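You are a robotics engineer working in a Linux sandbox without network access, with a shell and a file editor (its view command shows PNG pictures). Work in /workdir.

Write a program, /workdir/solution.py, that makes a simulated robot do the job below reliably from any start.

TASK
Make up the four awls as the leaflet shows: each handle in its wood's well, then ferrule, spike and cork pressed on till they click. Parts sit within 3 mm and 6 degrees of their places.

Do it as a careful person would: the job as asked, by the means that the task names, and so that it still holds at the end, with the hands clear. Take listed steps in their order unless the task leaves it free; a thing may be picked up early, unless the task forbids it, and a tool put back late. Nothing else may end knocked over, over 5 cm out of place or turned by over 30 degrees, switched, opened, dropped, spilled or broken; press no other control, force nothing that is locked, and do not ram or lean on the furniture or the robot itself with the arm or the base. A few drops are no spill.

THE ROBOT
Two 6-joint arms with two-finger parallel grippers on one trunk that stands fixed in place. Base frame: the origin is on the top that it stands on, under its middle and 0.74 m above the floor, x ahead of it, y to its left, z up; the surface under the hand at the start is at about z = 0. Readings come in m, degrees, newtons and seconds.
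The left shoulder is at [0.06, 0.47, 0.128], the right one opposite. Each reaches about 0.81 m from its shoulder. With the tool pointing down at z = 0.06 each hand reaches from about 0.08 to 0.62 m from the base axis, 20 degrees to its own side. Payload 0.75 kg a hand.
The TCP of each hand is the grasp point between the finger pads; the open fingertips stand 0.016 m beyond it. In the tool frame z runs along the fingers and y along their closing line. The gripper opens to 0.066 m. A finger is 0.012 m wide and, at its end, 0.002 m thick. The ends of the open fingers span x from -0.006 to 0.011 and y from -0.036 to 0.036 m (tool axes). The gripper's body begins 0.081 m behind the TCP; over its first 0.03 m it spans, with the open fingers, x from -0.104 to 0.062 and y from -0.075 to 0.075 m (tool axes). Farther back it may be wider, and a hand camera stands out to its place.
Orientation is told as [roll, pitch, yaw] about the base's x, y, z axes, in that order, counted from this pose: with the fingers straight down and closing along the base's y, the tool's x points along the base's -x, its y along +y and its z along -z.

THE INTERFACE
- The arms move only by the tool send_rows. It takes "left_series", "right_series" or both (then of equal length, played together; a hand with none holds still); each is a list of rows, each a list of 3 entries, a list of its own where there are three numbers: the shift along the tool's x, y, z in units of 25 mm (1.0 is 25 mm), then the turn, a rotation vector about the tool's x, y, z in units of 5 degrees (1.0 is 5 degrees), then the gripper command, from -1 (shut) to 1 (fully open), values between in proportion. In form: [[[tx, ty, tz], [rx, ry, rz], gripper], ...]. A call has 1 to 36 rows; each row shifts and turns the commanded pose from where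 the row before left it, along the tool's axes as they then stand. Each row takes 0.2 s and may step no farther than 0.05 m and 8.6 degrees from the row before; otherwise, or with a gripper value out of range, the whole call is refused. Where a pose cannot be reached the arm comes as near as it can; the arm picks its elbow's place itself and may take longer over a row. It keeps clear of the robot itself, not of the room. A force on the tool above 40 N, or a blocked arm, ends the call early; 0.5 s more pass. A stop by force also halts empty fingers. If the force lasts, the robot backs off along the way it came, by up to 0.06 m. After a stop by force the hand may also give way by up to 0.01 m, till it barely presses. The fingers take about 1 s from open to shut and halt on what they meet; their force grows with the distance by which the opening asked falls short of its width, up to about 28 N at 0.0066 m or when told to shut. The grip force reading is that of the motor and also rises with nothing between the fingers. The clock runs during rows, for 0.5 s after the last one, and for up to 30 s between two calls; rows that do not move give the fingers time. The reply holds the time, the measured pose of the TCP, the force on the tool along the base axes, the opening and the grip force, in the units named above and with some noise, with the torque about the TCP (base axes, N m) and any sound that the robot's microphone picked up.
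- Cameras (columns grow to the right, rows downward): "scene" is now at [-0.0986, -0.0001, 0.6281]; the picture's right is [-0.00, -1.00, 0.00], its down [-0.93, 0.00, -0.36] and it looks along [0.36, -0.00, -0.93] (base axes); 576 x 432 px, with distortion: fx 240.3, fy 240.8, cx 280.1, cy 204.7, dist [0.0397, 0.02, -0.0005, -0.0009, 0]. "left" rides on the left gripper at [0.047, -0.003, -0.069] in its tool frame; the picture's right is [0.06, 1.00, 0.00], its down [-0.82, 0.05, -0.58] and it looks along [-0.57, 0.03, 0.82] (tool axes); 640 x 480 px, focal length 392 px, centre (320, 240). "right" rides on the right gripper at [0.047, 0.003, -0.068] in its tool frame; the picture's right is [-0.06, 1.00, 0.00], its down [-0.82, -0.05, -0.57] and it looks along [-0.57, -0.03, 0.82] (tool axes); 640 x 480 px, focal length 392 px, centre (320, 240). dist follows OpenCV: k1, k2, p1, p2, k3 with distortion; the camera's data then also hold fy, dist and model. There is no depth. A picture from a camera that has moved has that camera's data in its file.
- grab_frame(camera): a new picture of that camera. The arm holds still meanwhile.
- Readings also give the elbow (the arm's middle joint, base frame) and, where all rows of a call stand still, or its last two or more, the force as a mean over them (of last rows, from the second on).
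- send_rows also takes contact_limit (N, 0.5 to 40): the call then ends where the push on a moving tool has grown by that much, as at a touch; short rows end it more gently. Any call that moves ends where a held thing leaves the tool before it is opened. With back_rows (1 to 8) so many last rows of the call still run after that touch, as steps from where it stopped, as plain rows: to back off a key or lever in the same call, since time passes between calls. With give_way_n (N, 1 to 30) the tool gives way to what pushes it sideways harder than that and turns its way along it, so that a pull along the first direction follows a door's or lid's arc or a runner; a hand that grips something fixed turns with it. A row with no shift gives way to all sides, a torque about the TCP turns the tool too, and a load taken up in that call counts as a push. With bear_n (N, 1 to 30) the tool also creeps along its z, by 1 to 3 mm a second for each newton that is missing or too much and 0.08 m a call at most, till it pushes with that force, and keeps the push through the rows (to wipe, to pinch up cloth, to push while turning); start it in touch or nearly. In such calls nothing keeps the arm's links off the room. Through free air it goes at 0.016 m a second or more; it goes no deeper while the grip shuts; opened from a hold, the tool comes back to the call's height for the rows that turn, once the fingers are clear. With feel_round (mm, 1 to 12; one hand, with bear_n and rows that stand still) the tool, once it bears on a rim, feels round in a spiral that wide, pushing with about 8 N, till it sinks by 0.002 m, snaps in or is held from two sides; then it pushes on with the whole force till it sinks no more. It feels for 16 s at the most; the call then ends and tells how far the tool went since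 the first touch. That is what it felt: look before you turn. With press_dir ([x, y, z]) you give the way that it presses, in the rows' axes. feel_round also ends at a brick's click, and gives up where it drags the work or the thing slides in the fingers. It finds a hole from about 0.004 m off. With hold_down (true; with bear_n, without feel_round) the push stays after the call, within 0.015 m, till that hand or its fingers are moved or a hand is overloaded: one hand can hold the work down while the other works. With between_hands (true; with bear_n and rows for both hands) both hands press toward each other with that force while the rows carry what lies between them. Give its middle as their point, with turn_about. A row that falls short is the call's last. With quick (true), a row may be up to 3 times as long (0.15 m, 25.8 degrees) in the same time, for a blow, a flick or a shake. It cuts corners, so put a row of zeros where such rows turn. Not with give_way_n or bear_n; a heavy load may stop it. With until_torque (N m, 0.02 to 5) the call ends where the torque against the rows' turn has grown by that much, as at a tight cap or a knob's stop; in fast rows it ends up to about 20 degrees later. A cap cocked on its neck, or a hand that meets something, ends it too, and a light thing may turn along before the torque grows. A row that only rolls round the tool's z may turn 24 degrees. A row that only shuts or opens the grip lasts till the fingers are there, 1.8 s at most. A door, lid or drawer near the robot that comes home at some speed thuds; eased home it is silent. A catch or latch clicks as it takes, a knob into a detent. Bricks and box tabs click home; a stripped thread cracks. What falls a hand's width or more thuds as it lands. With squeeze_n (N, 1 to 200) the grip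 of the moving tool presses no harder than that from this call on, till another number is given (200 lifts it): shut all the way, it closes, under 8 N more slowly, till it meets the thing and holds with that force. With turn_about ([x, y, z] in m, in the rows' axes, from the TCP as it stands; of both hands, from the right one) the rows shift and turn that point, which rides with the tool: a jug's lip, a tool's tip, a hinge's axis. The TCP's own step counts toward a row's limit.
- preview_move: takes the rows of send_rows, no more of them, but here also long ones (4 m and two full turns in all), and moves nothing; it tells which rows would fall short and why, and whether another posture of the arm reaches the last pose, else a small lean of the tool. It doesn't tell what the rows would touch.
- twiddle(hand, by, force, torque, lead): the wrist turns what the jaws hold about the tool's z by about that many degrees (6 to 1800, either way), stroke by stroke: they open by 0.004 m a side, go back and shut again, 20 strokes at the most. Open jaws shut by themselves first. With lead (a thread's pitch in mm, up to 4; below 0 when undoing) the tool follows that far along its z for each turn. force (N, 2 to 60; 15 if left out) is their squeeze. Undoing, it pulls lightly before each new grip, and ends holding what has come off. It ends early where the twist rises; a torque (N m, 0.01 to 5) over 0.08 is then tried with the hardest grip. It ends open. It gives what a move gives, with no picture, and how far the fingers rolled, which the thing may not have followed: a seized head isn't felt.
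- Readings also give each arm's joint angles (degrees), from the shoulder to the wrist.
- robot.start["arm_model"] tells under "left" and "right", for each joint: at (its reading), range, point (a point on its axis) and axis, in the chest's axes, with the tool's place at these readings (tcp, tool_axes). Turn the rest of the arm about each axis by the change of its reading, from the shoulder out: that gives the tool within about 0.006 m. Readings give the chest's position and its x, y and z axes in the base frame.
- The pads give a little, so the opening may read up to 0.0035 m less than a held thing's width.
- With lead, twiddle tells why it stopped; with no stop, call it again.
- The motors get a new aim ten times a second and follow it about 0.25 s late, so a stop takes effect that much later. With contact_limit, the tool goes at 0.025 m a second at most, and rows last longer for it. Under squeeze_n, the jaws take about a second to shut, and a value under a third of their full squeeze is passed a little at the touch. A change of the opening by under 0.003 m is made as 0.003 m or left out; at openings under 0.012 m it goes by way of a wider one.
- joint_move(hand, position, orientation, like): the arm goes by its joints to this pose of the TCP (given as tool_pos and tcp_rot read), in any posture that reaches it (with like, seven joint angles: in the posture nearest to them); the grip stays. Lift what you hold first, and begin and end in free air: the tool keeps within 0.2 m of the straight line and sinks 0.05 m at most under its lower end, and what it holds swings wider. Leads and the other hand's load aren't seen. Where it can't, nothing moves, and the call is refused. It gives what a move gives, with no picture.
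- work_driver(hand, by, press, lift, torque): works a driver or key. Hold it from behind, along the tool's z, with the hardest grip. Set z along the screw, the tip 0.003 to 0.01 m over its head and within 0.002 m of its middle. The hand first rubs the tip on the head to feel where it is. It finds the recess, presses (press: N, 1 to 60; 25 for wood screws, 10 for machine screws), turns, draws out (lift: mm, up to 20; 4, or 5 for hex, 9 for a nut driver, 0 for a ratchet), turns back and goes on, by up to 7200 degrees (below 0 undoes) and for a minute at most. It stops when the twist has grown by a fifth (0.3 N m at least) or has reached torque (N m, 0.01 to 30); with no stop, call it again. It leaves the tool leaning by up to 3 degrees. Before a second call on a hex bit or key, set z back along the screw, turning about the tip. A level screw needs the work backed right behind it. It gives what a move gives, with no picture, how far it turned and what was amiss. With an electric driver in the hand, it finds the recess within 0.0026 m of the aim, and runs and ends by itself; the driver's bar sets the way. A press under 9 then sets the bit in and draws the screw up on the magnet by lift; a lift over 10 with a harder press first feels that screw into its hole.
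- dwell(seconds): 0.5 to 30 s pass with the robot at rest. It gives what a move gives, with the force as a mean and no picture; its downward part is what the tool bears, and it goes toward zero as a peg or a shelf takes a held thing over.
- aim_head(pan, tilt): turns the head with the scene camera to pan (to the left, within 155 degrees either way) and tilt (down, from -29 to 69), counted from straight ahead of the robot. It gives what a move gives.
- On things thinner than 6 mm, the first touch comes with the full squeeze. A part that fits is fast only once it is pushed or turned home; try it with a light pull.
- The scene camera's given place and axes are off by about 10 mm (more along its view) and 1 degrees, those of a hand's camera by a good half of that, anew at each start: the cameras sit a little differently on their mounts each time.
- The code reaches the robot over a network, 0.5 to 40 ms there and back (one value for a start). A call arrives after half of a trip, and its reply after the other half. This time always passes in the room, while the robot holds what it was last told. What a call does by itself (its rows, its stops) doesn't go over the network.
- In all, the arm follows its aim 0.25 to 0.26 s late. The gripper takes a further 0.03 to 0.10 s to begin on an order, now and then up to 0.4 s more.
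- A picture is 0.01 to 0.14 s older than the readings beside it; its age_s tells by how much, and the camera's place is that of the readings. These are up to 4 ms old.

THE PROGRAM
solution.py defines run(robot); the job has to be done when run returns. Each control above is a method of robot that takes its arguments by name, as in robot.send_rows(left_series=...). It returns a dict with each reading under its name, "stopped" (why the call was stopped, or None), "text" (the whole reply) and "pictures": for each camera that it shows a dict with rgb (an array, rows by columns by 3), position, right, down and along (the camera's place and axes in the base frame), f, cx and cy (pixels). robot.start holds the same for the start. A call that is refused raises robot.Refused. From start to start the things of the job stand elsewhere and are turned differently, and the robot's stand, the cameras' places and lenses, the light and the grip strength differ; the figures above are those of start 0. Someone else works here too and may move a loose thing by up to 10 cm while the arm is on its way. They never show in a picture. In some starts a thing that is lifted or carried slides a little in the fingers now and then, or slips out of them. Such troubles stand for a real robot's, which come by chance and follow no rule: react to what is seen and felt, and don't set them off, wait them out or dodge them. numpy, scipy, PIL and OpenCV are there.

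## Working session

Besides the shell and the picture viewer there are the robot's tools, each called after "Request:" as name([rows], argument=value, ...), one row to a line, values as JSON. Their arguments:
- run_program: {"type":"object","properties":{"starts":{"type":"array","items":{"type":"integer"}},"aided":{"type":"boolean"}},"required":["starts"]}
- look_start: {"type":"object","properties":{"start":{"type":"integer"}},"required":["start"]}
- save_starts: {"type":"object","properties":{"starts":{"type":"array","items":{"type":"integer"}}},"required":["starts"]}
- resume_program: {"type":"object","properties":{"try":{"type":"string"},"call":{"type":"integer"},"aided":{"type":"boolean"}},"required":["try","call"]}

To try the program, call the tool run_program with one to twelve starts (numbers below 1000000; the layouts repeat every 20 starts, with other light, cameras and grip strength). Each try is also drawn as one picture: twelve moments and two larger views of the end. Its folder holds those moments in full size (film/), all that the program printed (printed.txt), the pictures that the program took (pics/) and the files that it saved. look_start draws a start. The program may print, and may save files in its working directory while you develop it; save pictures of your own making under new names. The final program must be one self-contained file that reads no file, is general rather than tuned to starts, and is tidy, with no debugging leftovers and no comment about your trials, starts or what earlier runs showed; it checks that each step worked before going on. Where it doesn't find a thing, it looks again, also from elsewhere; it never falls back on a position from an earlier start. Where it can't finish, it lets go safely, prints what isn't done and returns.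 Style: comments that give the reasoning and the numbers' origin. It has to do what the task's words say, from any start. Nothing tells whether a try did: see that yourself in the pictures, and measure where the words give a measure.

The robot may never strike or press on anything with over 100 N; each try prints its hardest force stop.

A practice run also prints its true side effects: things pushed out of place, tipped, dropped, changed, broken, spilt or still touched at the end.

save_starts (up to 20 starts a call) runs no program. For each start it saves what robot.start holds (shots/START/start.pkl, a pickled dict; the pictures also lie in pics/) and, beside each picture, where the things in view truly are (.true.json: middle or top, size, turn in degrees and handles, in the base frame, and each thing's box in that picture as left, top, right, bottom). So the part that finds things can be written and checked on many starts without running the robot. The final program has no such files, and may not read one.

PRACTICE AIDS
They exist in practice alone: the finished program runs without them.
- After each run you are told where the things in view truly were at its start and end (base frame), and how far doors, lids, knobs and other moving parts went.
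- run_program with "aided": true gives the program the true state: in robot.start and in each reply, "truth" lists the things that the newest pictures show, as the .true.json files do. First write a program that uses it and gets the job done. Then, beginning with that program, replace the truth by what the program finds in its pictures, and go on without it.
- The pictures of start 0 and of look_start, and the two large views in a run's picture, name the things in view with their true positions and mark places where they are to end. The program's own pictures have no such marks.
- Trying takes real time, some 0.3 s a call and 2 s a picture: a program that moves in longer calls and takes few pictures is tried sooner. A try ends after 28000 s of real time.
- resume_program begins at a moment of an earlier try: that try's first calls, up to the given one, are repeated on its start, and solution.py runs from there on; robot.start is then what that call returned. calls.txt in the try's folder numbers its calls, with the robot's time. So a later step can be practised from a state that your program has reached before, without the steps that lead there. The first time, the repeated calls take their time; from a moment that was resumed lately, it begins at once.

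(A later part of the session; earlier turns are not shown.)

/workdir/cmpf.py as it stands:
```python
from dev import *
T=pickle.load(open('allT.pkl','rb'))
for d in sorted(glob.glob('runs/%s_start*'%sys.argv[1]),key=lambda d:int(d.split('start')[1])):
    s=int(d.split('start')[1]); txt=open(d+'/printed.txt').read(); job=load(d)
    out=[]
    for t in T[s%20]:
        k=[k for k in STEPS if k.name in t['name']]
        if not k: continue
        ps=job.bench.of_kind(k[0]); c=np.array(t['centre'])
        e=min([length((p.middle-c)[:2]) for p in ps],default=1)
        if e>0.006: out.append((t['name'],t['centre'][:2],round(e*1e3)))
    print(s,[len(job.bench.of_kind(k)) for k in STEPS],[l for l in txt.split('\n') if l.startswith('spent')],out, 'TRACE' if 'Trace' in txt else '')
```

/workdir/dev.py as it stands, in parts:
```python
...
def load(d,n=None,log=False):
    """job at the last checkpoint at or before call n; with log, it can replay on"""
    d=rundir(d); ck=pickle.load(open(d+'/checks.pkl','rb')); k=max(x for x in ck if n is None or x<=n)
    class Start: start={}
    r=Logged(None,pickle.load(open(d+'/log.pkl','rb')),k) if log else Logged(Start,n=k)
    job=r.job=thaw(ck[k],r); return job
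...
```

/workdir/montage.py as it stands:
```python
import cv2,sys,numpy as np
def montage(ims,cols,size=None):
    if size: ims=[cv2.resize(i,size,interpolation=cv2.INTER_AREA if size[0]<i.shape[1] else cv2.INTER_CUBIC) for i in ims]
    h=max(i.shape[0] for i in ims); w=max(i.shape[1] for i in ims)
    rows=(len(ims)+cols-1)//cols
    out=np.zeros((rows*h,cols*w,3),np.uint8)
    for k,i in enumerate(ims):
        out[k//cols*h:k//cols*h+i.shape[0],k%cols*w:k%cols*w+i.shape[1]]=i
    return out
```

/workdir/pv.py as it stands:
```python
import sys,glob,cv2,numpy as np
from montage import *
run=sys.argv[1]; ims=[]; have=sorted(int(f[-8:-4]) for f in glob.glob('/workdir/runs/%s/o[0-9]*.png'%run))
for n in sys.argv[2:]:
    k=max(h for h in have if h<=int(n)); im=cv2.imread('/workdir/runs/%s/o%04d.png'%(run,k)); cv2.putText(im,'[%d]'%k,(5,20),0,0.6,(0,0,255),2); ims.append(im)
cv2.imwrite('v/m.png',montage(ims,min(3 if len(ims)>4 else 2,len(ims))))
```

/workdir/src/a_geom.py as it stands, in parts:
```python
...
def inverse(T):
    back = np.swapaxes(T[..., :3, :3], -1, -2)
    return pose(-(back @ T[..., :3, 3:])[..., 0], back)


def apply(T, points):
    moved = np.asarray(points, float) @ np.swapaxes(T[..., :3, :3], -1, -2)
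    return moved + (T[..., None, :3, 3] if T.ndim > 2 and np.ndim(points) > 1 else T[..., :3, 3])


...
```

Request:
run_program(starts=[10,11,12,13,14,15,16,17,18,19], aided=true)

```text
start 10: the program ran to its end; ended at 238 s after 101 calls; force stops 0; side effects: none; picture: runs/028_start10/film.png
truly, at the start (base frame, m): blackwood handle middle [0.211, 0.146, 0.04], turned -34.0 degrees; boxwood handle middle [0.349, 0.279, 0.04], turned 2.0 degrees; padauk handle middle [0.212, 0.236, 0.04], turned -86.0 degrees; purpleheart handle middle [0.19, 0.412, 0.04], turned 92.0 degrees; brass ferrule middle [0.381, 0.053, 0.007], turned -94.0 degrees; steel spike middle [0.235, -0.174, 0.052], turned 108.0 degrees; cork guard middle [0.259, -0.041, 0.008], turned -180.0 degrees; brass ferrule middle [0.401, 0.175, 0.007], turned -52.0 degrees; steel spike middle [0.247, -0.212, 0.052], turned 108.0 degrees; cork guard middle [0.42, -0.106, 0.008], turned 21.0 degrees; brass ferrule middle [0.458, 0.383, 0.007], turned 103.0 degrees; steel spike middle [0.259, -0.25, 0.052], turned 108.0 degrees; cork guard middle [0.207, 0.076, 0.008], turned 114.0 degrees; brass ferrule middle [0.367, -0.169, 0.007], turned -86.0 degrees; steel spike middle [0.271, -0.289, 0.052], turned 108.0 degrees; cork guard middle [0.34, -0.34, 0.008], turned -162.0 degrees
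truly, at the end (base frame, m): blackwood handle middle [0.211, 0.146, 0.04], turned -34.0 degrees; boxwood handle middle [0.349, 0.279, 0.04], turned 2.0 degrees; padauk handle middle [0.212, 0.236, 0.04], turned -86.0 degrees; purpleheart handle middle [0.19, 0.412, 0.04], turned 92.0 degrees; brass ferrule middle [0.381, 0.053, 0.007], turned -94.0 degrees; steel spike middle [0.235, -0.174, 0.052], turned 108.0 degrees; cork guard middle [0.259, -0.041, 0.008], turned -180.0 degrees; brass ferrule middle [0.401, 0.175, 0.007], turned -52.0 degrees; steel spike middle [0.247, -0.212, 0.052], turned 108.0 degrees; cork guard middle [0.42, -0.106, 0.008], turned 21.0 degrees; brass ferrule middle [0.458, 0.383, 0.007], turned 103.0 degrees; steel spike middle [0.259, -0.25, 0.052], turned 108.0 degrees; cork guard middle [0.207, 0.076, 0.008], turned 114.0 degrees; brass ferrule middle [0.367, -0.169, 0.007], turned -86.0 degrees; steel spike middle [0.271, -0.289, 0.052], turned 108.0 degrees; cork guard middle [0.34, -0.34, 0.008], turned -162.0 degrees

start 11: the program ran to its end; ended at 157 s after 71 calls; force stops 0; side effects: none; picture: runs/028_start11/film.png
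truly, at the start (base frame, m): blackwood handle middle [0.282, 0.265, 0.04], turned 5.0 degrees; boxwood handle middle [0.442, 0.33, 0.04], turned 98.0 degrees; padauk handle middle [0.189, 0.314, 0.04], turned 84.0 degrees; purpleheart handle middle [0.473, 0.15, 0.04], turned 1.0 degrees; brass ferrule middle [0.277, 0.132, 0.007], turned -159.0 degrees; steel spike middle [0.439, -0.166, 0.052], turned 75.0 degrees; cork guard middle [0.19, 0.069, 0.008], turned -79.0 degrees; brass ferrule middle [0.281, 0.06, 0.007], turned -95.0 degrees; steel spike middle [0.428, -0.204, 0.052], turned 75.0 degrees; cork guard middle [0.35, -0.332, 0.008], turned 118.0 degrees; brass ferrule middle [0.266, 0.441, 0.007], turned 170.0 degrees; steel spike middle [0.418, -0.243, 0.052], turned 75.0 degrees; cork guard middle [0.418, -0.095, 0.008], turned 71.0 degrees; brass ferrule middle [0.44, 0.053, 0.007], turned 105.0 degrees; steel spike middle [0.408, -0.282, 0.052], turned 75.0 degrees; cork guard middle [0.246, -0.021, 0.008], turned 107.0 degrees
truly, at the end (base frame, m): blackwood handle middle [0.282, 0.265, 0.04], turned 5.0 degrees; boxwood handle middle [0.442, 0.33, 0.04], turned 98.0 degrees; padauk handle middle [0.189, 0.314, 0.04], turned 84.0 degrees; purpleheart handle middle [0.473, 0.15, 0.04], turned 1.0 degrees; brass ferrule middle [0.277, 0.132, 0.007], turned -159.0 degrees; steel spike middle [0.439, -0.166, 0.052], turned 75.0 degrees; cork guard middle [0.19, 0.069, 0.008], turned -79.0 degrees; brass ferrule middle [0.281, 0.06, 0.007], turned -95.0 degrees; steel spike middle [0.428, -0.204, 0.052], turned 75.0 degrees; cork guard middle [0.35, -0.332, 0.008], turned 118.0 degrees; brass ferrule middle [0.266, 0.441, 0.007], turned 170.0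 degrees; steel spike middle [0.418, -0.243, 0.052], turned 75.0 degrees; cork guard middle [0.418, -0.095, 0.008], turned 71.0 degrees; brass ferrule middle [0.44, 0.053, 0.007], turned 105.0 degrees; steel spike middle [0.408, -0.282, 0.052], turned 75.0 degrees; cork guard middle [0.246, -0.021, 0.008], turned 107.0 degrees

start 12: the program ran to its end; ended at 118 s after 56 calls; force stops 0; side effects: none; picture: runs/028_start12/film.png
truly, at the start (base frame, m): blackwood handle middle [0.555, 0.361, 0.04], turned -131.0 degrees; boxwood handle middle [0.204, 0.206, 0.04], turned 152.0 degrees; padauk handle middle [0.336, 0.469, 0.04], turned -163.0 degrees; purpleheart handle middle [0.226, 0.374, 0.04], turned 87.0 degrees; brass ferrule middle [0.153, 0.291, 0.007], turned 74.0 degrees; steel spike middle [0.381, -0.082, 0.052], turned 83.0 degrees; cork guard middle [0.225, -0.189, 0.008], turned 13.0 degrees; brass ferrule middle [0.365, 0.32, 0.007], turned 24.0 degrees; steel spike middle [0.376, -0.121, 0.052], turned 83.0 degrees; cork guard middle [0.198, -0.104, 0.008], turned 179.0 degrees; brass ferrule middle [0.272, -0.048, 0.007], turned -157.0 degrees; steel spike middle [0.371, -0.161, 0.052], turned 83.0 degrees; cork guard middle [0.137, -0.024, 0.008], turned -41.0 degrees; brass ferrule middle [0.307, 0.408, 0.007], turned 30.0 degrees; steel spike middle [0.366, -0.201, 0.052], turned 83.0 degrees; cork guard middle [0.186, -0.274, 0.008], turned -176.0 degrees
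truly, at the end (base frame, m): blackwood handle middle [0.555, 0.361, 0.04], turned -131.0 degrees; boxwood handle middle [0.204, 0.206, 0.04], turned 152.0 degrees; padauk handle middle [0.336, 0.469, 0.04], turned -163.0 degrees; purpleheart handle middle [0.226, 0.374, 0.04], turned 87.0 degrees; brass ferrule middle [0.153, 0.291, 0.007], turned 74.0 degrees; steel spike middle [0.381, -0.082, 0.052], turned 83.0 degrees; cork guard middle [0.225, -0.189, 0.008], turned 13.0 degrees; brass ferrule middle [0.365, 0.32, 0.007], turned 24.0 degrees; cork guard middle [0.198, -0.104, 0.008], turned 179.0 degrees; brass ferrule middle [0.272, -0.048, 0.007], turned -157.0 degrees; cork guard middle [0.137, -0.024, 0.008], turned -41.0 degrees; brass ferrule middle [0.307, 0.408, 0.007], turned 30.0 degrees; steel spike middle [0.366, -0.201, 0.052], turned 83.0 degrees; cork guard middle [0.186, -0.274, 0.008], turned -176.0 degrees; star knob middle [0.28, -0.47, 0.012], turned 90.0 degrees; padauk segment middle [0.275, -0.575, 0.011], turned -93.0 degrees

start 13: the program ran to its end; ended at 138 s after 61 calls; force stops 0; side effects: none; picture: runs/028_start13/film.png
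truly, at the start (base frame, m): blackwood handle middle [0.132, 0.093, 0.04], turned -131.0 degrees; boxwood handle middle [0.364, -0.016, 0.04], turned -21.0 degrees; padauk handle middle [0.195, 0.157, 0.04], turned 37.0 degrees; purpleheart handle middle [0.263, 0.296, 0.04], turned 110.0 degrees; brass ferrule middle [0.179, -0.126, 0.007], turned -154.0 degrees; steel spike middle [0.244, -0.205, 0.052], turned 89.0 degrees; cork guard middle [0.153, 0.008, 0.008], turned -4.0 degrees; brass ferrule middle [0.355, 0.105, 0.007], turned -92.0 degrees; steel spike middle [0.243, -0.245, 0.052], turned 89.0 degrees; cork guard middle [0.346, -0.088, 0.008], turned 8.0 degrees; brass ferrule middle [0.092, 0.192, 0.007], turned 12.0 degrees; steel spike middle [0.243, -0.285, 0.052], turned 89.0 degrees; cork guard middle [0.145, -0.339, 0.008], turned -135.0 degrees; brass ferrule middle [0.336, -0.138, 0.007], turned -30.0 degrees; steel spike middle [0.242, -0.325, 0.052], turned 89.0 degrees; cork guard middle [0.14, -0.041, 0.008], turned 132.0 degrees
truly, at the end (base frame, m): blackwood handle middle [0.132, 0.093, 0.04], turned -131.0 degrees; boxwood handle middle [0.364, -0.016, 0.04], turned -21.0 degrees; padauk handle middle [0.195, 0.157, 0.04], turned 37.0 degrees; purpleheart handle middle [0.263, 0.296, 0.04], turned 110.0 degrees; brass ferrule middle [0.179, -0.126, 0.007], turned -154.0 degrees; steel spike middle [0.244, -0.205, 0.052], turned 89.0 degrees; cork guard middle [0.153, 0.008, 0.008], turned -4.0 degrees; brass ferrule middle [0.355, 0.105, 0.007], turned -92.0 degrees; steel spike middle [0.243, -0.245, 0.052], turned 89.0 degrees; cork guard middle [0.346, -0.088, 0.008], turned 8.0 degrees; brass ferrule middle [0.092, 0.192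, 0.007], turned 12.0 degrees; steel spike middle [0.243, -0.285, 0.052], turned 89.0 degrees; cork guard middle [0.145, -0.339, 0.008], turned -135.0 degrees; brass ferrule middle [0.336, -0.138, 0.007], turned -30.0 degrees; steel spike middle [0.242, -0.325, 0.052], turned 89.0 degrees; cork guard middle [0.14, -0.041, 0.008], turned 132.0 degrees

start 14: the program ran to its end; ended at 161 s after 75 calls; force stops 0; side effects: none; picture: runs/028_start14/film.png
truly, at the start (base frame, m): blackwood handle middle [0.318, 0.258, 0.04], turned 23.0 degrees; boxwood handle middle [0.452, -0.081, 0.04], turned 9.0 degrees; padauk handle middle [0.384, 0.182, 0.04], turned -139.0 degrees; purpleheart handle middle [0.284, 0.419, 0.04], turned 128.0 degrees; brass ferrule middle [0.426, -0.018, 0.007], turned 155.0 degrees; steel spike middle [0.328, -0.255, 0.052], turned 60.0 degrees; cork guard middle [0.137, -0.123, 0.008], turned -175.0 degrees; brass ferrule middle [0.445, 0.06, 0.007], turned -117.0 degrees; steel spike middle [0.308, -0.289, 0.052], turned 60.0 degrees; cork guard middle [0.492, -0.193, 0.008], turned -19.0 degrees; brass ferrule middle [0.16, 0.096, 0.007], turned -131.0 degrees; steel spike middle [0.288, -0.324, 0.052], turned 60.0 degrees; cork guard middle [0.469, -0.132, 0.008], turned -29.0 degrees; brass ferrule middle [0.483, 0.133, 0.007], turned 49.0 degrees; steel spike middle [0.268, -0.358, 0.052], turned 60.0 degrees; cork guard middle [0.555, -0.385, 0.008], turned 123.0 degrees
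truly, at the end (base frame, m): blackwood handle middle [0.318, 0.258, 0.04], turned 23.0 degrees; boxwood handle middle [0.452, -0.081, 0.04], turned 9.0 degrees; padauk handle middle [0.384, 0.182, 0.04], turned -139.0 degrees; purpleheart handle middle [0.284, 0.419, 0.04], turned 128.0 degrees; brass ferrule middle [0.426, -0.018, 0.007], turned 155.0 degrees; steel spike middle [0.328, -0.255, 0.052], turned 60.0 degrees; cork guard middle [0.137, -0.123, 0.008], turned -175.0 degrees; brass ferrule middle [0.445, 0.06, 0.007], turned -117.0 degrees; steel spike middle [0.308, -0.289, 0.052], turned 60.0 degrees; cork guard middle [0.492, -0.193, 0.008], turned -19.0 degrees; brass ferrule middle [0.16, 0.096, 0.007], turned -131.0 degrees; steel spike middle [0.288, -0.324, 0.052], turned 60.0 degrees; cork guard middle [0.469, -0.132, 0.008], turned -29.0 degrees; brass ferrule middle [0.483, 0.133, 0.007], turned 49.0 degrees; steel spike middle [0.268, -0.358, 0.052], turned 60.0 degrees; cork guard middle [0.555, -0.385, 0.008], turned 123.0 degrees

start 15: the program ran to its end; ended at 100 s after 49 calls; force stops 0; side effects: none; picture: runs/028_start15/film.png
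truly, at the start (base frame, m): blackwood handle middle [0.173, 0.084, 0.04], turned -119.0 degrees; boxwood handle middle [0.293, 0.333, 0.04], turned 151.0 degrees; padauk handle middle [0.212, 0.407, 0.04], turned -23.0 degrees; purpleheart handle middle [0.218, 0.274, 0.04], turned 55.0 degrees; brass ferrule middle [0.217, 0.225, 0.007], turned 20.0 degrees; steel spike middle [0.334, -0.186, 0.052], turned 114.0 degrees; cork guard middle [0.087, -0.267, 0.008], turned 94.0 degrees; brass ferrule middle [0.466, 0.249, 0.007], turned -17.0 degrees; steel spike middle [0.35, -0.222, 0.052], turned 114.0 degrees; cork guard middle [0.091, -0.107, 0.008], turned 115.0 degrees; brass ferrule middle [0.193, 0.178, 0.007], turned 9.0 degrees; steel spike middle [0.366, -0.259, 0.052], turned 114.0 degrees; cork guard middle [0.267, -0.269, 0.008], turned -51.0 degrees; brass ferrule middle [0.215, -0.086, 0.007], turned 119.0 degrees; steel spike middle [0.382, -0.296, 0.052], turned 114.0 degrees; cork guard middle [0.215, -0.163, 0.008], turned 48.0 degrees
truly, at the end (base frame, m): blackwood handle middle [0.173, 0.084, 0.04], turned -119.0 degrees; boxwood handle middle [0.293, 0.333, 0.04], turned 151.0 degrees; padauk handle middle [0.212, 0.407, 0.04], turned -23.0 degrees; purpleheart handle middle [0.218, 0.274, 0.04], turned 55.0 degrees; brass ferrule middle [0.217, 0.225, 0.007], turned 20.0 degrees; steel spike middle [0.334, -0.186, 0.052], turned 114.0 degrees; cork guard middle [0.087, -0.267, 0.008], turned 94.0 degrees; brass ferrule middle [0.466, 0.249, 0.007], turned -17.0 degrees; steel spike middle [0.35, -0.222, 0.052], turned 114.0 degrees; cork guard middle [0.091, -0.107, 0.008], turned 115.0 degrees; brass ferrule middle [0.193, 0.178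, 0.007], turned 9.0 degrees; steel spike middle [0.366, -0.259, 0.052], turned 114.0 degrees; cork guard middle [0.267, -0.269, 0.008], turned -51.0 degrees; brass ferrule middle [0.215, -0.086, 0.007], turned 119.0 degrees; steel spike middle [0.382, -0.296, 0.052], turned 114.0 degrees; cork guard middle [0.215, -0.163, 0.008], turned 48.0 degrees

start 16: the program ran to its end; ended at 408 s after 162 calls; force stops 0; side effects: none; picture: runs/028_start16/film.png
truly, at the start (base frame, m): blackwood handle middle [0.282, 0.337, 0.04], turned 174.0 degrees; boxwood handle middle [0.185, 0.175, 0.04], turned 102.0 degrees; padauk handle middle [0.308, 0.442, 0.04], turned 144.0 degrees; purpleheart handle middle [0.342, 0.147, 0.04], turned -44.0 degrees; brass ferrule middle [0.371, 0.244, 0.007], turned 60.0 degrees; steel spike middle [0.344, -0.177, 0.052], turned 67.0 degrees; brass ferrule middle [0.202, 0.334, 0.007], turned -2.0 degrees; steel spike middle [0.328, -0.214, 0.052], turned 67.0 degrees; cork guard middle [0.346, -0.037, 0.008], turned -120.0 degrees; brass ferrule middle [0.107, 0.153, 0.007], turned 165.0 degrees; steel spike middle [0.313, -0.251, 0.052], turned 67.0 degrees; cork guard middle [0.207, 0.081, 0.008], turned 52.0 degrees; brass ferrule middle [0.321, -0.078, 0.007], turned 28.0 degrees; steel spike middle [0.297, -0.288, 0.052], turned 67.0 degrees; cork guard middle [-0.003, -0.212, 0.008], turned -47.0 degrees; leaflet middle [0.53, 0.081, 0.133], turned -89.0 degrees
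truly, at the end (base frame, m): blackwood handle middle [0.282, 0.337, 0.04], turned 174.0 degrees; boxwood handle middle [0.185, 0.175, 0.04], turned 102.0 degrees; padauk handle middle [0.308, 0.442, 0.04], turned 144.0 degrees; purpleheart handle middle [0.342, 0.147, 0.04], turned -44.0 degrees; steel spike middle [0.344, -0.177, 0.052], turned 67.0 degrees; brass ferrule middle [0.202, 0.334, 0.007], turned -2.0 degrees; steel spike middle [0.328, -0.214, 0.052], turned 67.0 degrees; cork guard middle [0.346, -0.037, 0.008], turned -120.0 degrees; brass ferrule middle [0.107, 0.153, 0.007], turned 165.0 degrees; steel spike middle [0.313, -0.251, 0.052], turned 67.0 degrees; cork guard middle [0.207, 0.081, 0.008], turned 52.0 degrees; brass ferrule middle [0.321, -0.078, 0.007], turned 28.0 degrees; steel spike middle [0.297, -0.288, 0.052], turned 67.0 degrees; cork guard middle [-0.003, -0.212, 0.008], turned -47.0 degrees; star knob middle [0.23, -0.52, 0.012], turned 90.0 degrees; padauk segment middle [0.225, -0.625, 0.011], turned -93.0 degrees

start 17: the program ran to its end; ended at 111 s after 55 calls; force stops 0; side effects: none; picture: runs/028_start17/film.png
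truly, at the start (base frame, m): blackwood handle middle [0.268, -0.02, 0.04], turned 104.0 degrees; boxwood handle middle [0.157, 0.172, 0.04], turned 0.0 degrees; padauk handle middle [0.342, 0.2, 0.04], turned 45.0 degrees; purpleheart handle middle [0.221, 0.355, 0.04], turned -159.0 degrees; brass ferrule middle [0.472, 0.089, 0.007], turned -59.0 degrees; steel spike middle [0.37, -0.292, 0.052], turned 130.0 degrees; cork guard middle [0.134, -0.248, 0.008], turned -178.0 degrees; brass ferrule middle [0.264, 0.056, 0.007], turned -121.0 degrees; steel spike middle [0.396, -0.323, 0.052], turned 130.0 degrees; cork guard middle [0.202, -0.1, 0.008], turned 130.0 degrees; brass ferrule middle [0.447, -0.139, 0.007], turned 75.0 degrees; steel spike middle [0.421, -0.354, 0.052], turned 130.0 degrees; cork guard middle [0.124, -0.322, 0.008], turned 170.0 degrees; brass ferrule middle [0.22, -0.014, 0.007], turned -50.0 degrees; steel spike middle [0.447, -0.385, 0.052], turned 130.0 degrees; cork guard middle [0.311, -0.198, 0.008], turned 167.0 degrees
truly, at the end (base frame, m): blackwood handle middle [0.268, -0.02, 0.04], turned 104.0 degrees; boxwood handle middle [0.157, 0.172, 0.04], turned 0.0 degrees; padauk handle middle [0.342, 0.2, 0.04], turned 45.0 degrees; purpleheart handle middle [0.221, 0.355, 0.04], turned -159.0 degrees; brass ferrule middle [0.472, 0.089, 0.007], turned -59.0 degrees; cork guard middle [0.134, -0.248, 0.008], turned -178.0 degrees; brass ferrule middle [0.264, 0.056, 0.007], turned -121.0 degrees; steel spike middle [0.396, -0.323, 0.052], turned 130.0 degrees; cork guard middle [0.202, -0.1, 0.008], turned 130.0 degrees; brass ferrule middle [0.447, -0.139, 0.007], turned 75.0 degrees; steel spike middle [0.421, -0.354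, 0.052], turned 130.0 degrees; cork guard middle [0.124, -0.322, 0.008], turned 170.0 degrees; brass ferrule middle [0.22, -0.014, 0.007], turned -50.0 degrees; steel spike middle [0.447, -0.385, 0.052], turned 130.0 degrees; cork guard middle [0.311, -0.198, 0.008], turned 167.0 degrees; drilled spike block middle [0.408, -0.339, 0.014], turned -50.0 degrees

start 18: the program ran to its end; ended at 153 s after 70 calls; force stops 0; side effects: none; picture: runs/028_start18/film.png
truly, at the start (base frame, m): blackwood handle middle [0.418, 0.41, 0.04], turned 47.0 degrees; boxwood handle middle [0.273, 0.134, 0.04], turned 165.0 degrees; padauk handle middle [0.204, 0.238, 0.04], turned -168.0 degrees; purpleheart handle middle [0.135, 0.082, 0.04], turned -154.0 degrees; brass ferrule middle [0.39, 0.254, 0.007], turned 65.0 degrees; steel spike middle [0.314, -0.239, 0.052], turned 108.0 degrees; cork guard middle [0.253, 0.215, 0.008], turned -89.0 degrees; brass ferrule middle [0.404, 0.361, 0.007], turned -83.0 degrees; steel spike middle [0.326, -0.277, 0.052], turned 108.0 degrees; cork guard middle [0.541, -0.355, 0.008], turned -1.0 degrees; brass ferrule middle [0.328, 0.286, 0.007], turned -19.0 degrees; steel spike middle [0.339, -0.315, 0.052], turned 108.0 degrees; cork guard middle [0.228, 0.008, 0.008], turned -39.0 degrees; brass ferrule middle [0.233, -0.245, 0.007], turned 139.0 degrees; steel spike middle [0.352, -0.352, 0.052], turned 108.0 degrees; cork guard middle [0.099, -0.091, 0.008], turned 11.0 degrees
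truly, at the end (base frame, m): blackwood handle middle [0.418, 0.41, 0.04], turned 47.0 degrees; boxwood handle middle [0.273, 0.134, 0.04], turned 165.0 degrees; padauk handle middle [0.204, 0.238, 0.04], turned -168.0 degrees; purpleheart handle middle [0.135, 0.082, 0.04], turned -154.0 degrees; brass ferrule middle [0.39, 0.254, 0.007], turned 65.0 degrees; steel spike middle [0.314, -0.239, 0.052], turned 108.0 degrees; cork guard middle [0.253, 0.215, 0.008], turned -89.0 degrees; brass ferrule middle [0.404, 0.361, 0.007], turned -83.0 degrees; steel spike middle [0.326, -0.277, 0.052], turned 108.0 degrees; cork guard middle [0.541, -0.355, 0.008], turned -1.0 degrees; brass ferrule middle [0.328, 0.286, 0.007], turned -19.0 degrees; steel spike middle [0.339, -0.315, 0.052], turned 108.0 degrees; cork guard middle [0.228, 0.008, 0.008], turned -39.0 degrees; brass ferrule middle [0.233, -0.245, 0.007], turned 139.0 degrees; steel spike middle [0.352, -0.352, 0.052], turned 108.0 degrees; cork guard middle [0.099, -0.091, 0.008], turned 11.0 degrees

start 19: the program ran to its end; ended at 184 s after 82 calls; force stops 0; side effects: none; picture: runs/028_start19/film.png
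truly, at the start (base frame, m): blackwood handle middle [0.356, 0.257, 0.04], turned 10.0 degrees; boxwood handle middle [0.111, 0.132, 0.04], turned 124.0 degrees; padauk handle middle [0.204, 0.366, 0.04], turned 63.0 degrees; purpleheart handle middle [0.146, 0.058, 0.04], turned 66.0 degrees; brass ferrule middle [0.053, 0.321, 0.007], turned 164.0 degrees; steel spike middle [0.367, -0.04, 0.052], turned 57.0 degrees; cork guard middle [0.084, -0.21, 0.008], turned 26.0 degrees; brass ferrule middle [0.141, -0.154, 0.007], turned 62.0 degrees; steel spike middle [0.345, -0.074, 0.052], turned 57.0 degrees; cork guard middle [0.351, 0.149, 0.008], turned -44.0 degrees; brass ferrule middle [0.372, 0.106, 0.007], turned 160.0 degrees; steel spike middle [0.324, -0.107, 0.052], turned 57.0 degrees; cork guard middle [0.033, -0.291, 0.008], turned 41.0 degrees; brass ferrule middle [0.343, -0.218, 0.007], turned -179.0 degrees; steel spike middle [0.302, -0.141, 0.052], turned 57.0 degrees; cork guard middle [0.187, -0.096, 0.008], turned 167.0 degrees
truly, at the end (base frame, m): blackwood handle middle [0.356, 0.257, 0.04], turned 10.0 degrees; boxwood handle middle [0.111, 0.132, 0.04], turned 124.0 degrees; padauk handle middle [0.204, 0.366, 0.04], turned 63.0 degrees; purpleheart handle middle [0.146, 0.058, 0.04], turned 66.0 degrees; brass ferrule middle [0.053, 0.321, 0.007], turned 164.0 degrees; steel spike middle [0.367, -0.04, 0.052], turned 57.0 degrees; cork guard middle [0.084, -0.21, 0.008], turned 26.0 degrees; brass ferrule middle [0.141, -0.154, 0.007], turned 62.0 degrees; steel spike middle [0.345, -0.074, 0.052], turned 57.0 degrees; cork guard middle [0.351, 0.149, 0.008], turned -44.0 degrees; brass ferrule middle [0.372, 0.106, 0.007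], turned 160.0 degrees; steel spike middle [0.324, -0.107, 0.052], turned 57.0 degrees; cork guard middle [0.033, -0.291, 0.008], turned 41.0 degrees; brass ferrule middle [0.343, -0.218, 0.007], turned -179.0 degrees; steel spike middle [0.302, -0.141, 0.052], turned 57.0 degrees; cork guard middle [0.187, -0.096, 0.008], turned 167.0 degrees
```

```bash
cd /workdir; python cmpf.py 028; for s in 027_start1 027_start7 028_start10 028_start16 028_start19; do echo == $s; grep "new \|block \[\|forget\|found" runs/$s/printed.txt | tail -7 | cut -c1-120; done; grep -h "cal \|woods" runs/027_start5/printed.txt; python - <<'E'
import pickle
T=pickle.load(open('/workdir/allT.pkl','rb'))
print([(t['name'],t['centre']) for t in T[16]])
E
```

```text
10 [4, 4, 4, 4] ['spent 136 of 157 s, cpu 18, calls 101, t 238'] [('boxwood handle', [0.349, 0.279], 7), ('purpleheart handle', [0.19, 0.412], 11), ('brass ferrule', [0.381, 0.053], 6), ('steel spike', [0.235, -0.174], 7), ('cork guard', [0.259, -0.041], 7), ('brass ferrule', [0.401, 0.175], 7), ('steel spike', [0.247, -0.212], 7), ('cork guard', [0.42, -0.106], 8), ('brass ferrule', [0.458, 0.383], 8), ('steel spike', [0.259, -0.25], 7), ('cork guard', [0.207, 0.076], 9), ('brass ferrule', [0.367, -0.169], 7), ('steel spike', [0.271, -0.289], 8), ('cork guard', [0.34, -0.34], 8)] 
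11 [4, 4, 4, 5] ['spent 91 of 107 s, cpu 12, calls 71, t 157'] [('blackwood handle', [0.282, 0.265], 7), ('boxwood handle', [0.442, 0.33], 9), ('padauk handle', [0.189, 0.314], 6), ('purpleheart handle', [0.473, 0.15], 7), ('steel spike', [0.428, -0.204], 6), ('brass ferrule', [0.266, 0.441], 8)] 
12 [4, 4, 4, 4] ['spent 71 of 82 s, cpu 8, calls 56, t 118'] [('cork guard', [0.198, -0.104], 6), ('cork guard', [0.186, -0.274], 7)] 
13 [4, 4, 4, 4] ['spent 82 of 94 s, cpu 9, calls 61, t 138'] [('cork guard', [0.145, -0.339], 7)] 
14 [4, 4, 4, 4] ['spent 98 of 112 s, cpu 11, calls 75, t 161'] [('steel spike', [0.328, -0.255], 17), ('steel spike', [0.308, -0.289], 18), ('steel spike', [0.288, -0.324], 18), ('steel spike', [0.268, -0.358], 18), ('cork guard', [0.555, -0.385], 7)] 
15 [4, 4, 4, 4] ['spent 59 of 68 s, cpu 7, calls 49, t 100'] [('blackwood handle', [0.173, 0.084], 9), ('steel spike', [0.334, -0.186], 7), ('cork guard', [0.087, -0.267], 7), ('brass ferrule', [0.466, 0.249], 6), ('steel spike', [0.35, -0.222], 7), ('cork guard', [0.091, -0.107], 10), ('steel spike', [0.366, -0.259], 7), ('cork guard', [0.267, -0.269], 6), ('brass ferrule', [0.215, -0.086], 9), ('steel spike', [0.382, -0.296], 7), ('cork guard', [0.215, -0.163], 9)] 
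16 [4, 4, 4, 3] ['spent 207 of 237 s, cpu 28, calls 162, t 408'] [] 
17 [4, 4, 4, 4] ['spent 71 of 81 s, cpu 8, calls 55, t 111'] [] 
18 [4, 4, 4, 4] ['spent 95 of 110 s, cpu 12, calls 70, t 152'] [] 
19 [4, 4, 4, 4] ['spent 108 of 122 s, cpu 13, calls 82, t 184'] [('blackwood handle', [0.356, 0.257], 6), ('boxwood handle', [0.111, 0.132], 6), ('padauk handle', [0.204, 0.366], 6), ('cork guard', [0.351, 0.149], 6)] 
== 027_start1
[69] block [ 521.6 -201.3   13.8] 15.71 [  0.9   1.0   1.0 135.0   0.9]
[82] forget cork [ 273.2 -106.5    8.3]
[82] new ferrule None [ 267.7 -108.2    8.4] False [ 0.7  0.8  0.9 72.0  0.8]
[86] new handle BLACKWOOD [299.7 181.2  42.7] True [  0.9   0.7   1.0 143.0   0.8]
[143] forget ferrule [ 278.8 -106.8    8.4]
[143] new cork None [ 273.8 -104.8    8.3] False [  0.9   1.0   0.8 131.0   0.6]
[143] found [4, 4, 4, 4]
== 027_start7
[47] new ferrule None [178.0  74.7   7.0] True [  1.0   0.9   1.0 103.0   0.9]
[50] new handle BLACKWOOD [102.7 212.0  42.7] True [  0.9   1.0   0.9 186.0   0.7]
[50] new ferrule None [ 49.5 211.6   7.0] True [  1.0   1.0   0.9 117.0   0.8]
[53] new cork None [ 323.4 -314.4    8.3] False [  0.8   1.0   1.0 104.0   0.8]
[53] new cork None [ 280.5 -251.8    8.3] False [  0.9   1.0   1.0 157.0   0.9]
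[115] new ferrule None [46.0 65.4  7.0] True [  1.0   1.0   0.9 107.0   0.7]
[115] found [4, 4, 4, 4]
== 028_start10
[46] new ferrule None [382.2  59.9   7.0] True [  0.9   1.0   0.9 111.0   0.8]
[48] new handle PURPLEHEART [186.5 417.5  42.7] True [  1.0   0.9   0.9 146.0   0.8]
[48] new handle BLACKWOOD [210.1 151.0  42.7] True [  0.9   1.0   1.0 219.0   0.8]
[51] new cork None [ 342.3 -334.0    8.3] False [  0.9   1.0   1.0 105.0   0.9]
[51] new ferrule None [ 367.3 -164.0    7.0] True [  1.0   1.0   0.9 111.0   0.8]
[101] new cork None [258.7 -34.0   8.3] False [ 0.8  1.0  1.0 66.0  1.0]
[101] found [4, 4, 4, 4]
== 028_start16
[45] new ferrule None [318.7 -76.4   7.0] True [  0.9   1.0   0.9 105.0   0.8]
[48] new handle PADAUK [306.9 444.0  42.7] True [  0.9   1.0   0.8 181.0   0.7]
[48] new handle BLACKWOOD [280.3 339.8  42.7] True [  0.9   1.0   0.8 173.0   0.7]
[48] new ferrule None [201.3 337.9   7.0] True [  0.9   1.0   0.9 110.0   0.8]
[51] block [ 319.8 -231.8   13.8] -22.88 [  0.7   1.0   1.0 137.0   0.9]
[68] new ferrule None [105.2 155.0   7.0] True [  0.9   1.0   0.9 119.0   0.9]
[162] found [4, 4, 4, 3]
== 028_start19
[48] new handle PADAUK [200.6 364.9  42.7] True [  0.9   1.0   1.0 204.0   0.8]
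[51] new ferrule None [ 339.4 -220.5    7.0] True [  0.9   1.0   0.9 114.0   0.8]
[54] new handle BOXWOOD [104.9 130.6  42.7] True [  1.0   1.0   1.0 229.0   0.9]
[57] new cork None [  31.1 -294.0    8.3] False [ 0.9  1.0  0.9 99.0  0.9]
[68] new ferrule None [ 47.7 319.5   7.0] True [  0.9   1.0   1.0 124.0   0.9]
[82] block [329.1 -91.7  13.8] -32.84 [  0.9   1.0   1.0 133.0   0.9]
[82] found [4, 4, 4, 4]
[12] cal left 1 -96.00 0.00 0.22 [-14.5 -14.4   3.9  -4.8   4.4  -1.0]
[14] cal left 2 -40.00 0.00 0.22 [-2.8 -0.5  1.6  0.2  0.2 -0.4]
[16] cal left 3 30.00 -20.00 0.22 [ 2.4  0.6  0.6 -0.4  0.3  0.4]
[18] cal left 4 -96.00 20.00 0.26 [-0.5  2.2 -1.1  0.1 -0.0 -0.6]
[20] cal left 5 -54.00 20.00 0.26 [ 3.5  1.4  0.3  0.3 -0.4 -0.3]
[22] cal left 6 -12.00 20.00 0.26 [ 0.1 -0.2  0.2  0.0 -0.2 -0.1]
[24] cal left 7 -68.00 30.00 0.30 [ 0.1  0.0 -0.0  0.0 -0.0 -0.2]
[29] cal right 1 -110.00 0.00 0.22 [ 6.5 -1.9 -1.0  2.3  1.7 -0.4]
[31] cal right 2 -54.00 0.00 0.22 [-0.1 -1.0  0.6  0.0  0.1  0.0]
[33] cal right 3 2.00 0.00 0.22 [ 0.3 -0.3  0.2  0.1  0.0  0.1]
[35] cal right 4 -82.00 10.00 0.22 [ 1.6  1.5  0.7  0.0  0.1 -0.3]
[37] cal right 5 -40.00 10.00 0.22 [ 0.2 -0.3  0.1  0.1 -0.1 -0.1]
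[39] cal right 6 -110.00 30.00 0.26 [-0.9  0.5 -0.2 -0.1  0.0 -0.1]
[41] cal right 7 2.00 10.00 0.22 [ 0.3 -0.3  0.3  0.1 -0.1 -0.1]
[41] woods ['BLACKWOOD', 'BOXWOOD', 'PADAUK', 'PURPLEHEART'] rack [376.5 -12.3  32.3   0.2] leaflet [161.8  11.0 -32.2]
[('blackwood handle', [0.282, 0.337, 0.04]), ('boxwood handle', [0.185, 0.175, 0.04]), ('padauk handle', [0.308, 0.442, 0.04]), ('purpleheart handle', [0.342, 0.147, 0.04]), ('brass ferrule', [0.371, 0.244, 0.007]), ('steel spike', [0.344, -0.177, 0.052]), ('brass ferrule', [0.202, 0.334, 0.007]), ('steel spike', [0.328, -0.214, 0.052]), ('cork guard', [0.346, -0.037, 0.008]), ('brass ferrule', [0.107, 0.153, 0.007]), ('steel spike', [0.313, -0.251, 0.052]), ('cork guard', [0.207, 0.081, 0.008]), ('brass ferrule', [0.321, -0.078, 0.007]), ('steel spike', [0.297, -0.288, 0.052]), ('cork guard', [-0.003, -0.212, 0.008]), ('leaflet', [0.53, 0.081, 0.133])]
```

```bash
cd /workdir && python - <<'E'
import pickle
L=pickle.load(open('runs/028_start16/log.pkl','rb'))
S={}
for n,(name,kw,rep) in L.items():
    for t in rep.get('truth') or []:
        S.setdefault((t['name'],tuple(t['centre'])),[]).append((n,name[:4],t.get('box')))
for k,v in S.items():
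    if 'handle' not in k[0] and 'spike' not in k[0] and 'ferr' not in k[0]: print(k,len(v),[x for x in v if x[1]=='grab'][:5])
E
grep "new cork\|block \[" runs/028_start11/printed.txt runs/028_start14/printed.txt | cut -c1-140; python pv.py 027_start1 82 143
```

```text
('cork guard', (0.346, -0.037, 0.008)) 163 [(8, 'grab', None), (10, 'grab', None), (12, 'grab', None), (14, 'grab', None), (16, 'grab', None)]
('cork guard', (0.207, 0.081, 0.008)) 163 [(8, 'grab', None), (10, 'grab', None), (12, 'grab', None), (14, 'grab', None), (16, 'grab', None)]
('cork guard', (-0.003, -0.212, 0.008)) 163 [(8, 'grab', None), (10, 'grab', None), (12, 'grab', None), (14, 'grab', None), (16, 'grab', None)]
('leaflet', (0.53, 0.081, 0.133)) 4 []
('star knob', (0.23, -0.52, 0.012)) 59 [(8, 'grab', None), (10, 'grab', None), (22, 'grab', None), (48, 'grab', None), (54, 'grab', None)]
('cork guard', (0.307, 0.028, 0.008)) 78 [(12, 'grab', None), (14, 'grab', None), (16, 'grab', None), (18, 'grab', None), (20, 'grab', None)]
runs/028_start11/printed.txt:[44] new cork None [193.0  66.7   8.3] False [  0.9   1.0   0.9 167.0   0.8]
runs/028_start11/printed.txt:[47] new cork None [418.4 -99.9   8.3] False [  0.9   1.0   0.8 124.0   0.7]
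runs/028_start11/printed.txt:[53] block [ 423.4 -228.8   13.8] -15.54 [  0.9   1.0   1.0 133.0   0.9]
runs/028_start11/printed.txt:[53] new cork None [ 349.2 -335.9    8.3] False [  0.8   1.0   1.0 104.0   0.9]
runs/028_start11/printed.txt:[58] new cork None [248.0 -24.5   8.3] False [  1.0   1.0   1.0 107.0   1.0]
runs/028_start11/printed.txt:[71] new cork None [ 429.5 -153.5    8.3] False [ 0.8  0.8  0.8 73.0  0.8]
runs/028_start14/printed.txt:[43] new cork None [ 136.8 -124.0    8.3] False [  0.9   1.0   0.9 139.0   0.8]
runs/028_start14/printed.txt:[49] new cork None [ 468.7 -135.5    8.3] False [ 0.9  1.0  0.8 88.0  0.6]
runs/028_start14/printed.txt:[49] new cork None [ 492.2 -196.5    8.3] False [  1.0   1.0   0.9 145.0   0.8]
runs/028_start14/printed.txt:[67] new cork None [ 551.8 -391.0    8.3] False [  0.9   1.0   1.0 105.0   1.0]
runs/028_start14/printed.txt:[75] block [ 288.3 -321.4   13.8] -30.97 [ 0.8  0.7  0.8 83.0  0.8]
```

View /workdir/v/m.png

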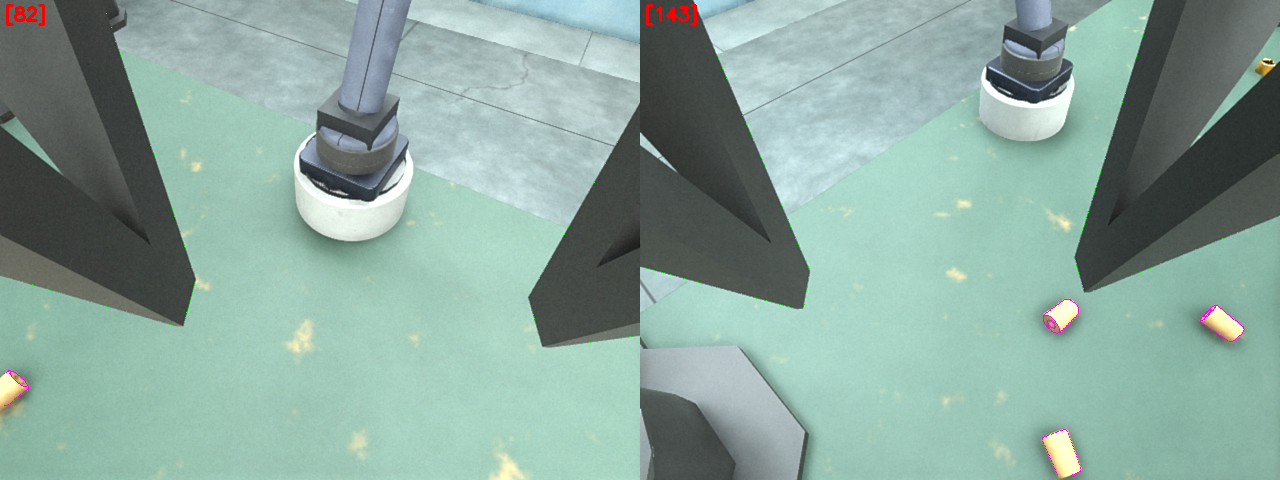

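```bash
cd /workdir && python - <<'E'
from dev import *
job=load('028_start16'); print(job.bench.rack.T[:3,3], apply(inverse(job.bench.rack.T),[0.307,0.028,0.008]))
import os
ims=[cv2.imread('runs/028_start16/o%04d.png'%n) for n in (12,45,33)if os.path.exists('runs/028_start16/o%04d.png'%n)]+[cv2.imread('runs/028_start11/o0071.png'),cv2.imread('runs/028_start14/o0075.png')]
cv2.imwrite('v/m.png',montage(ims,3))
E
```

```text
[0.27 0.09 0.03] [ 0.04 -0.06 -0.02]
```

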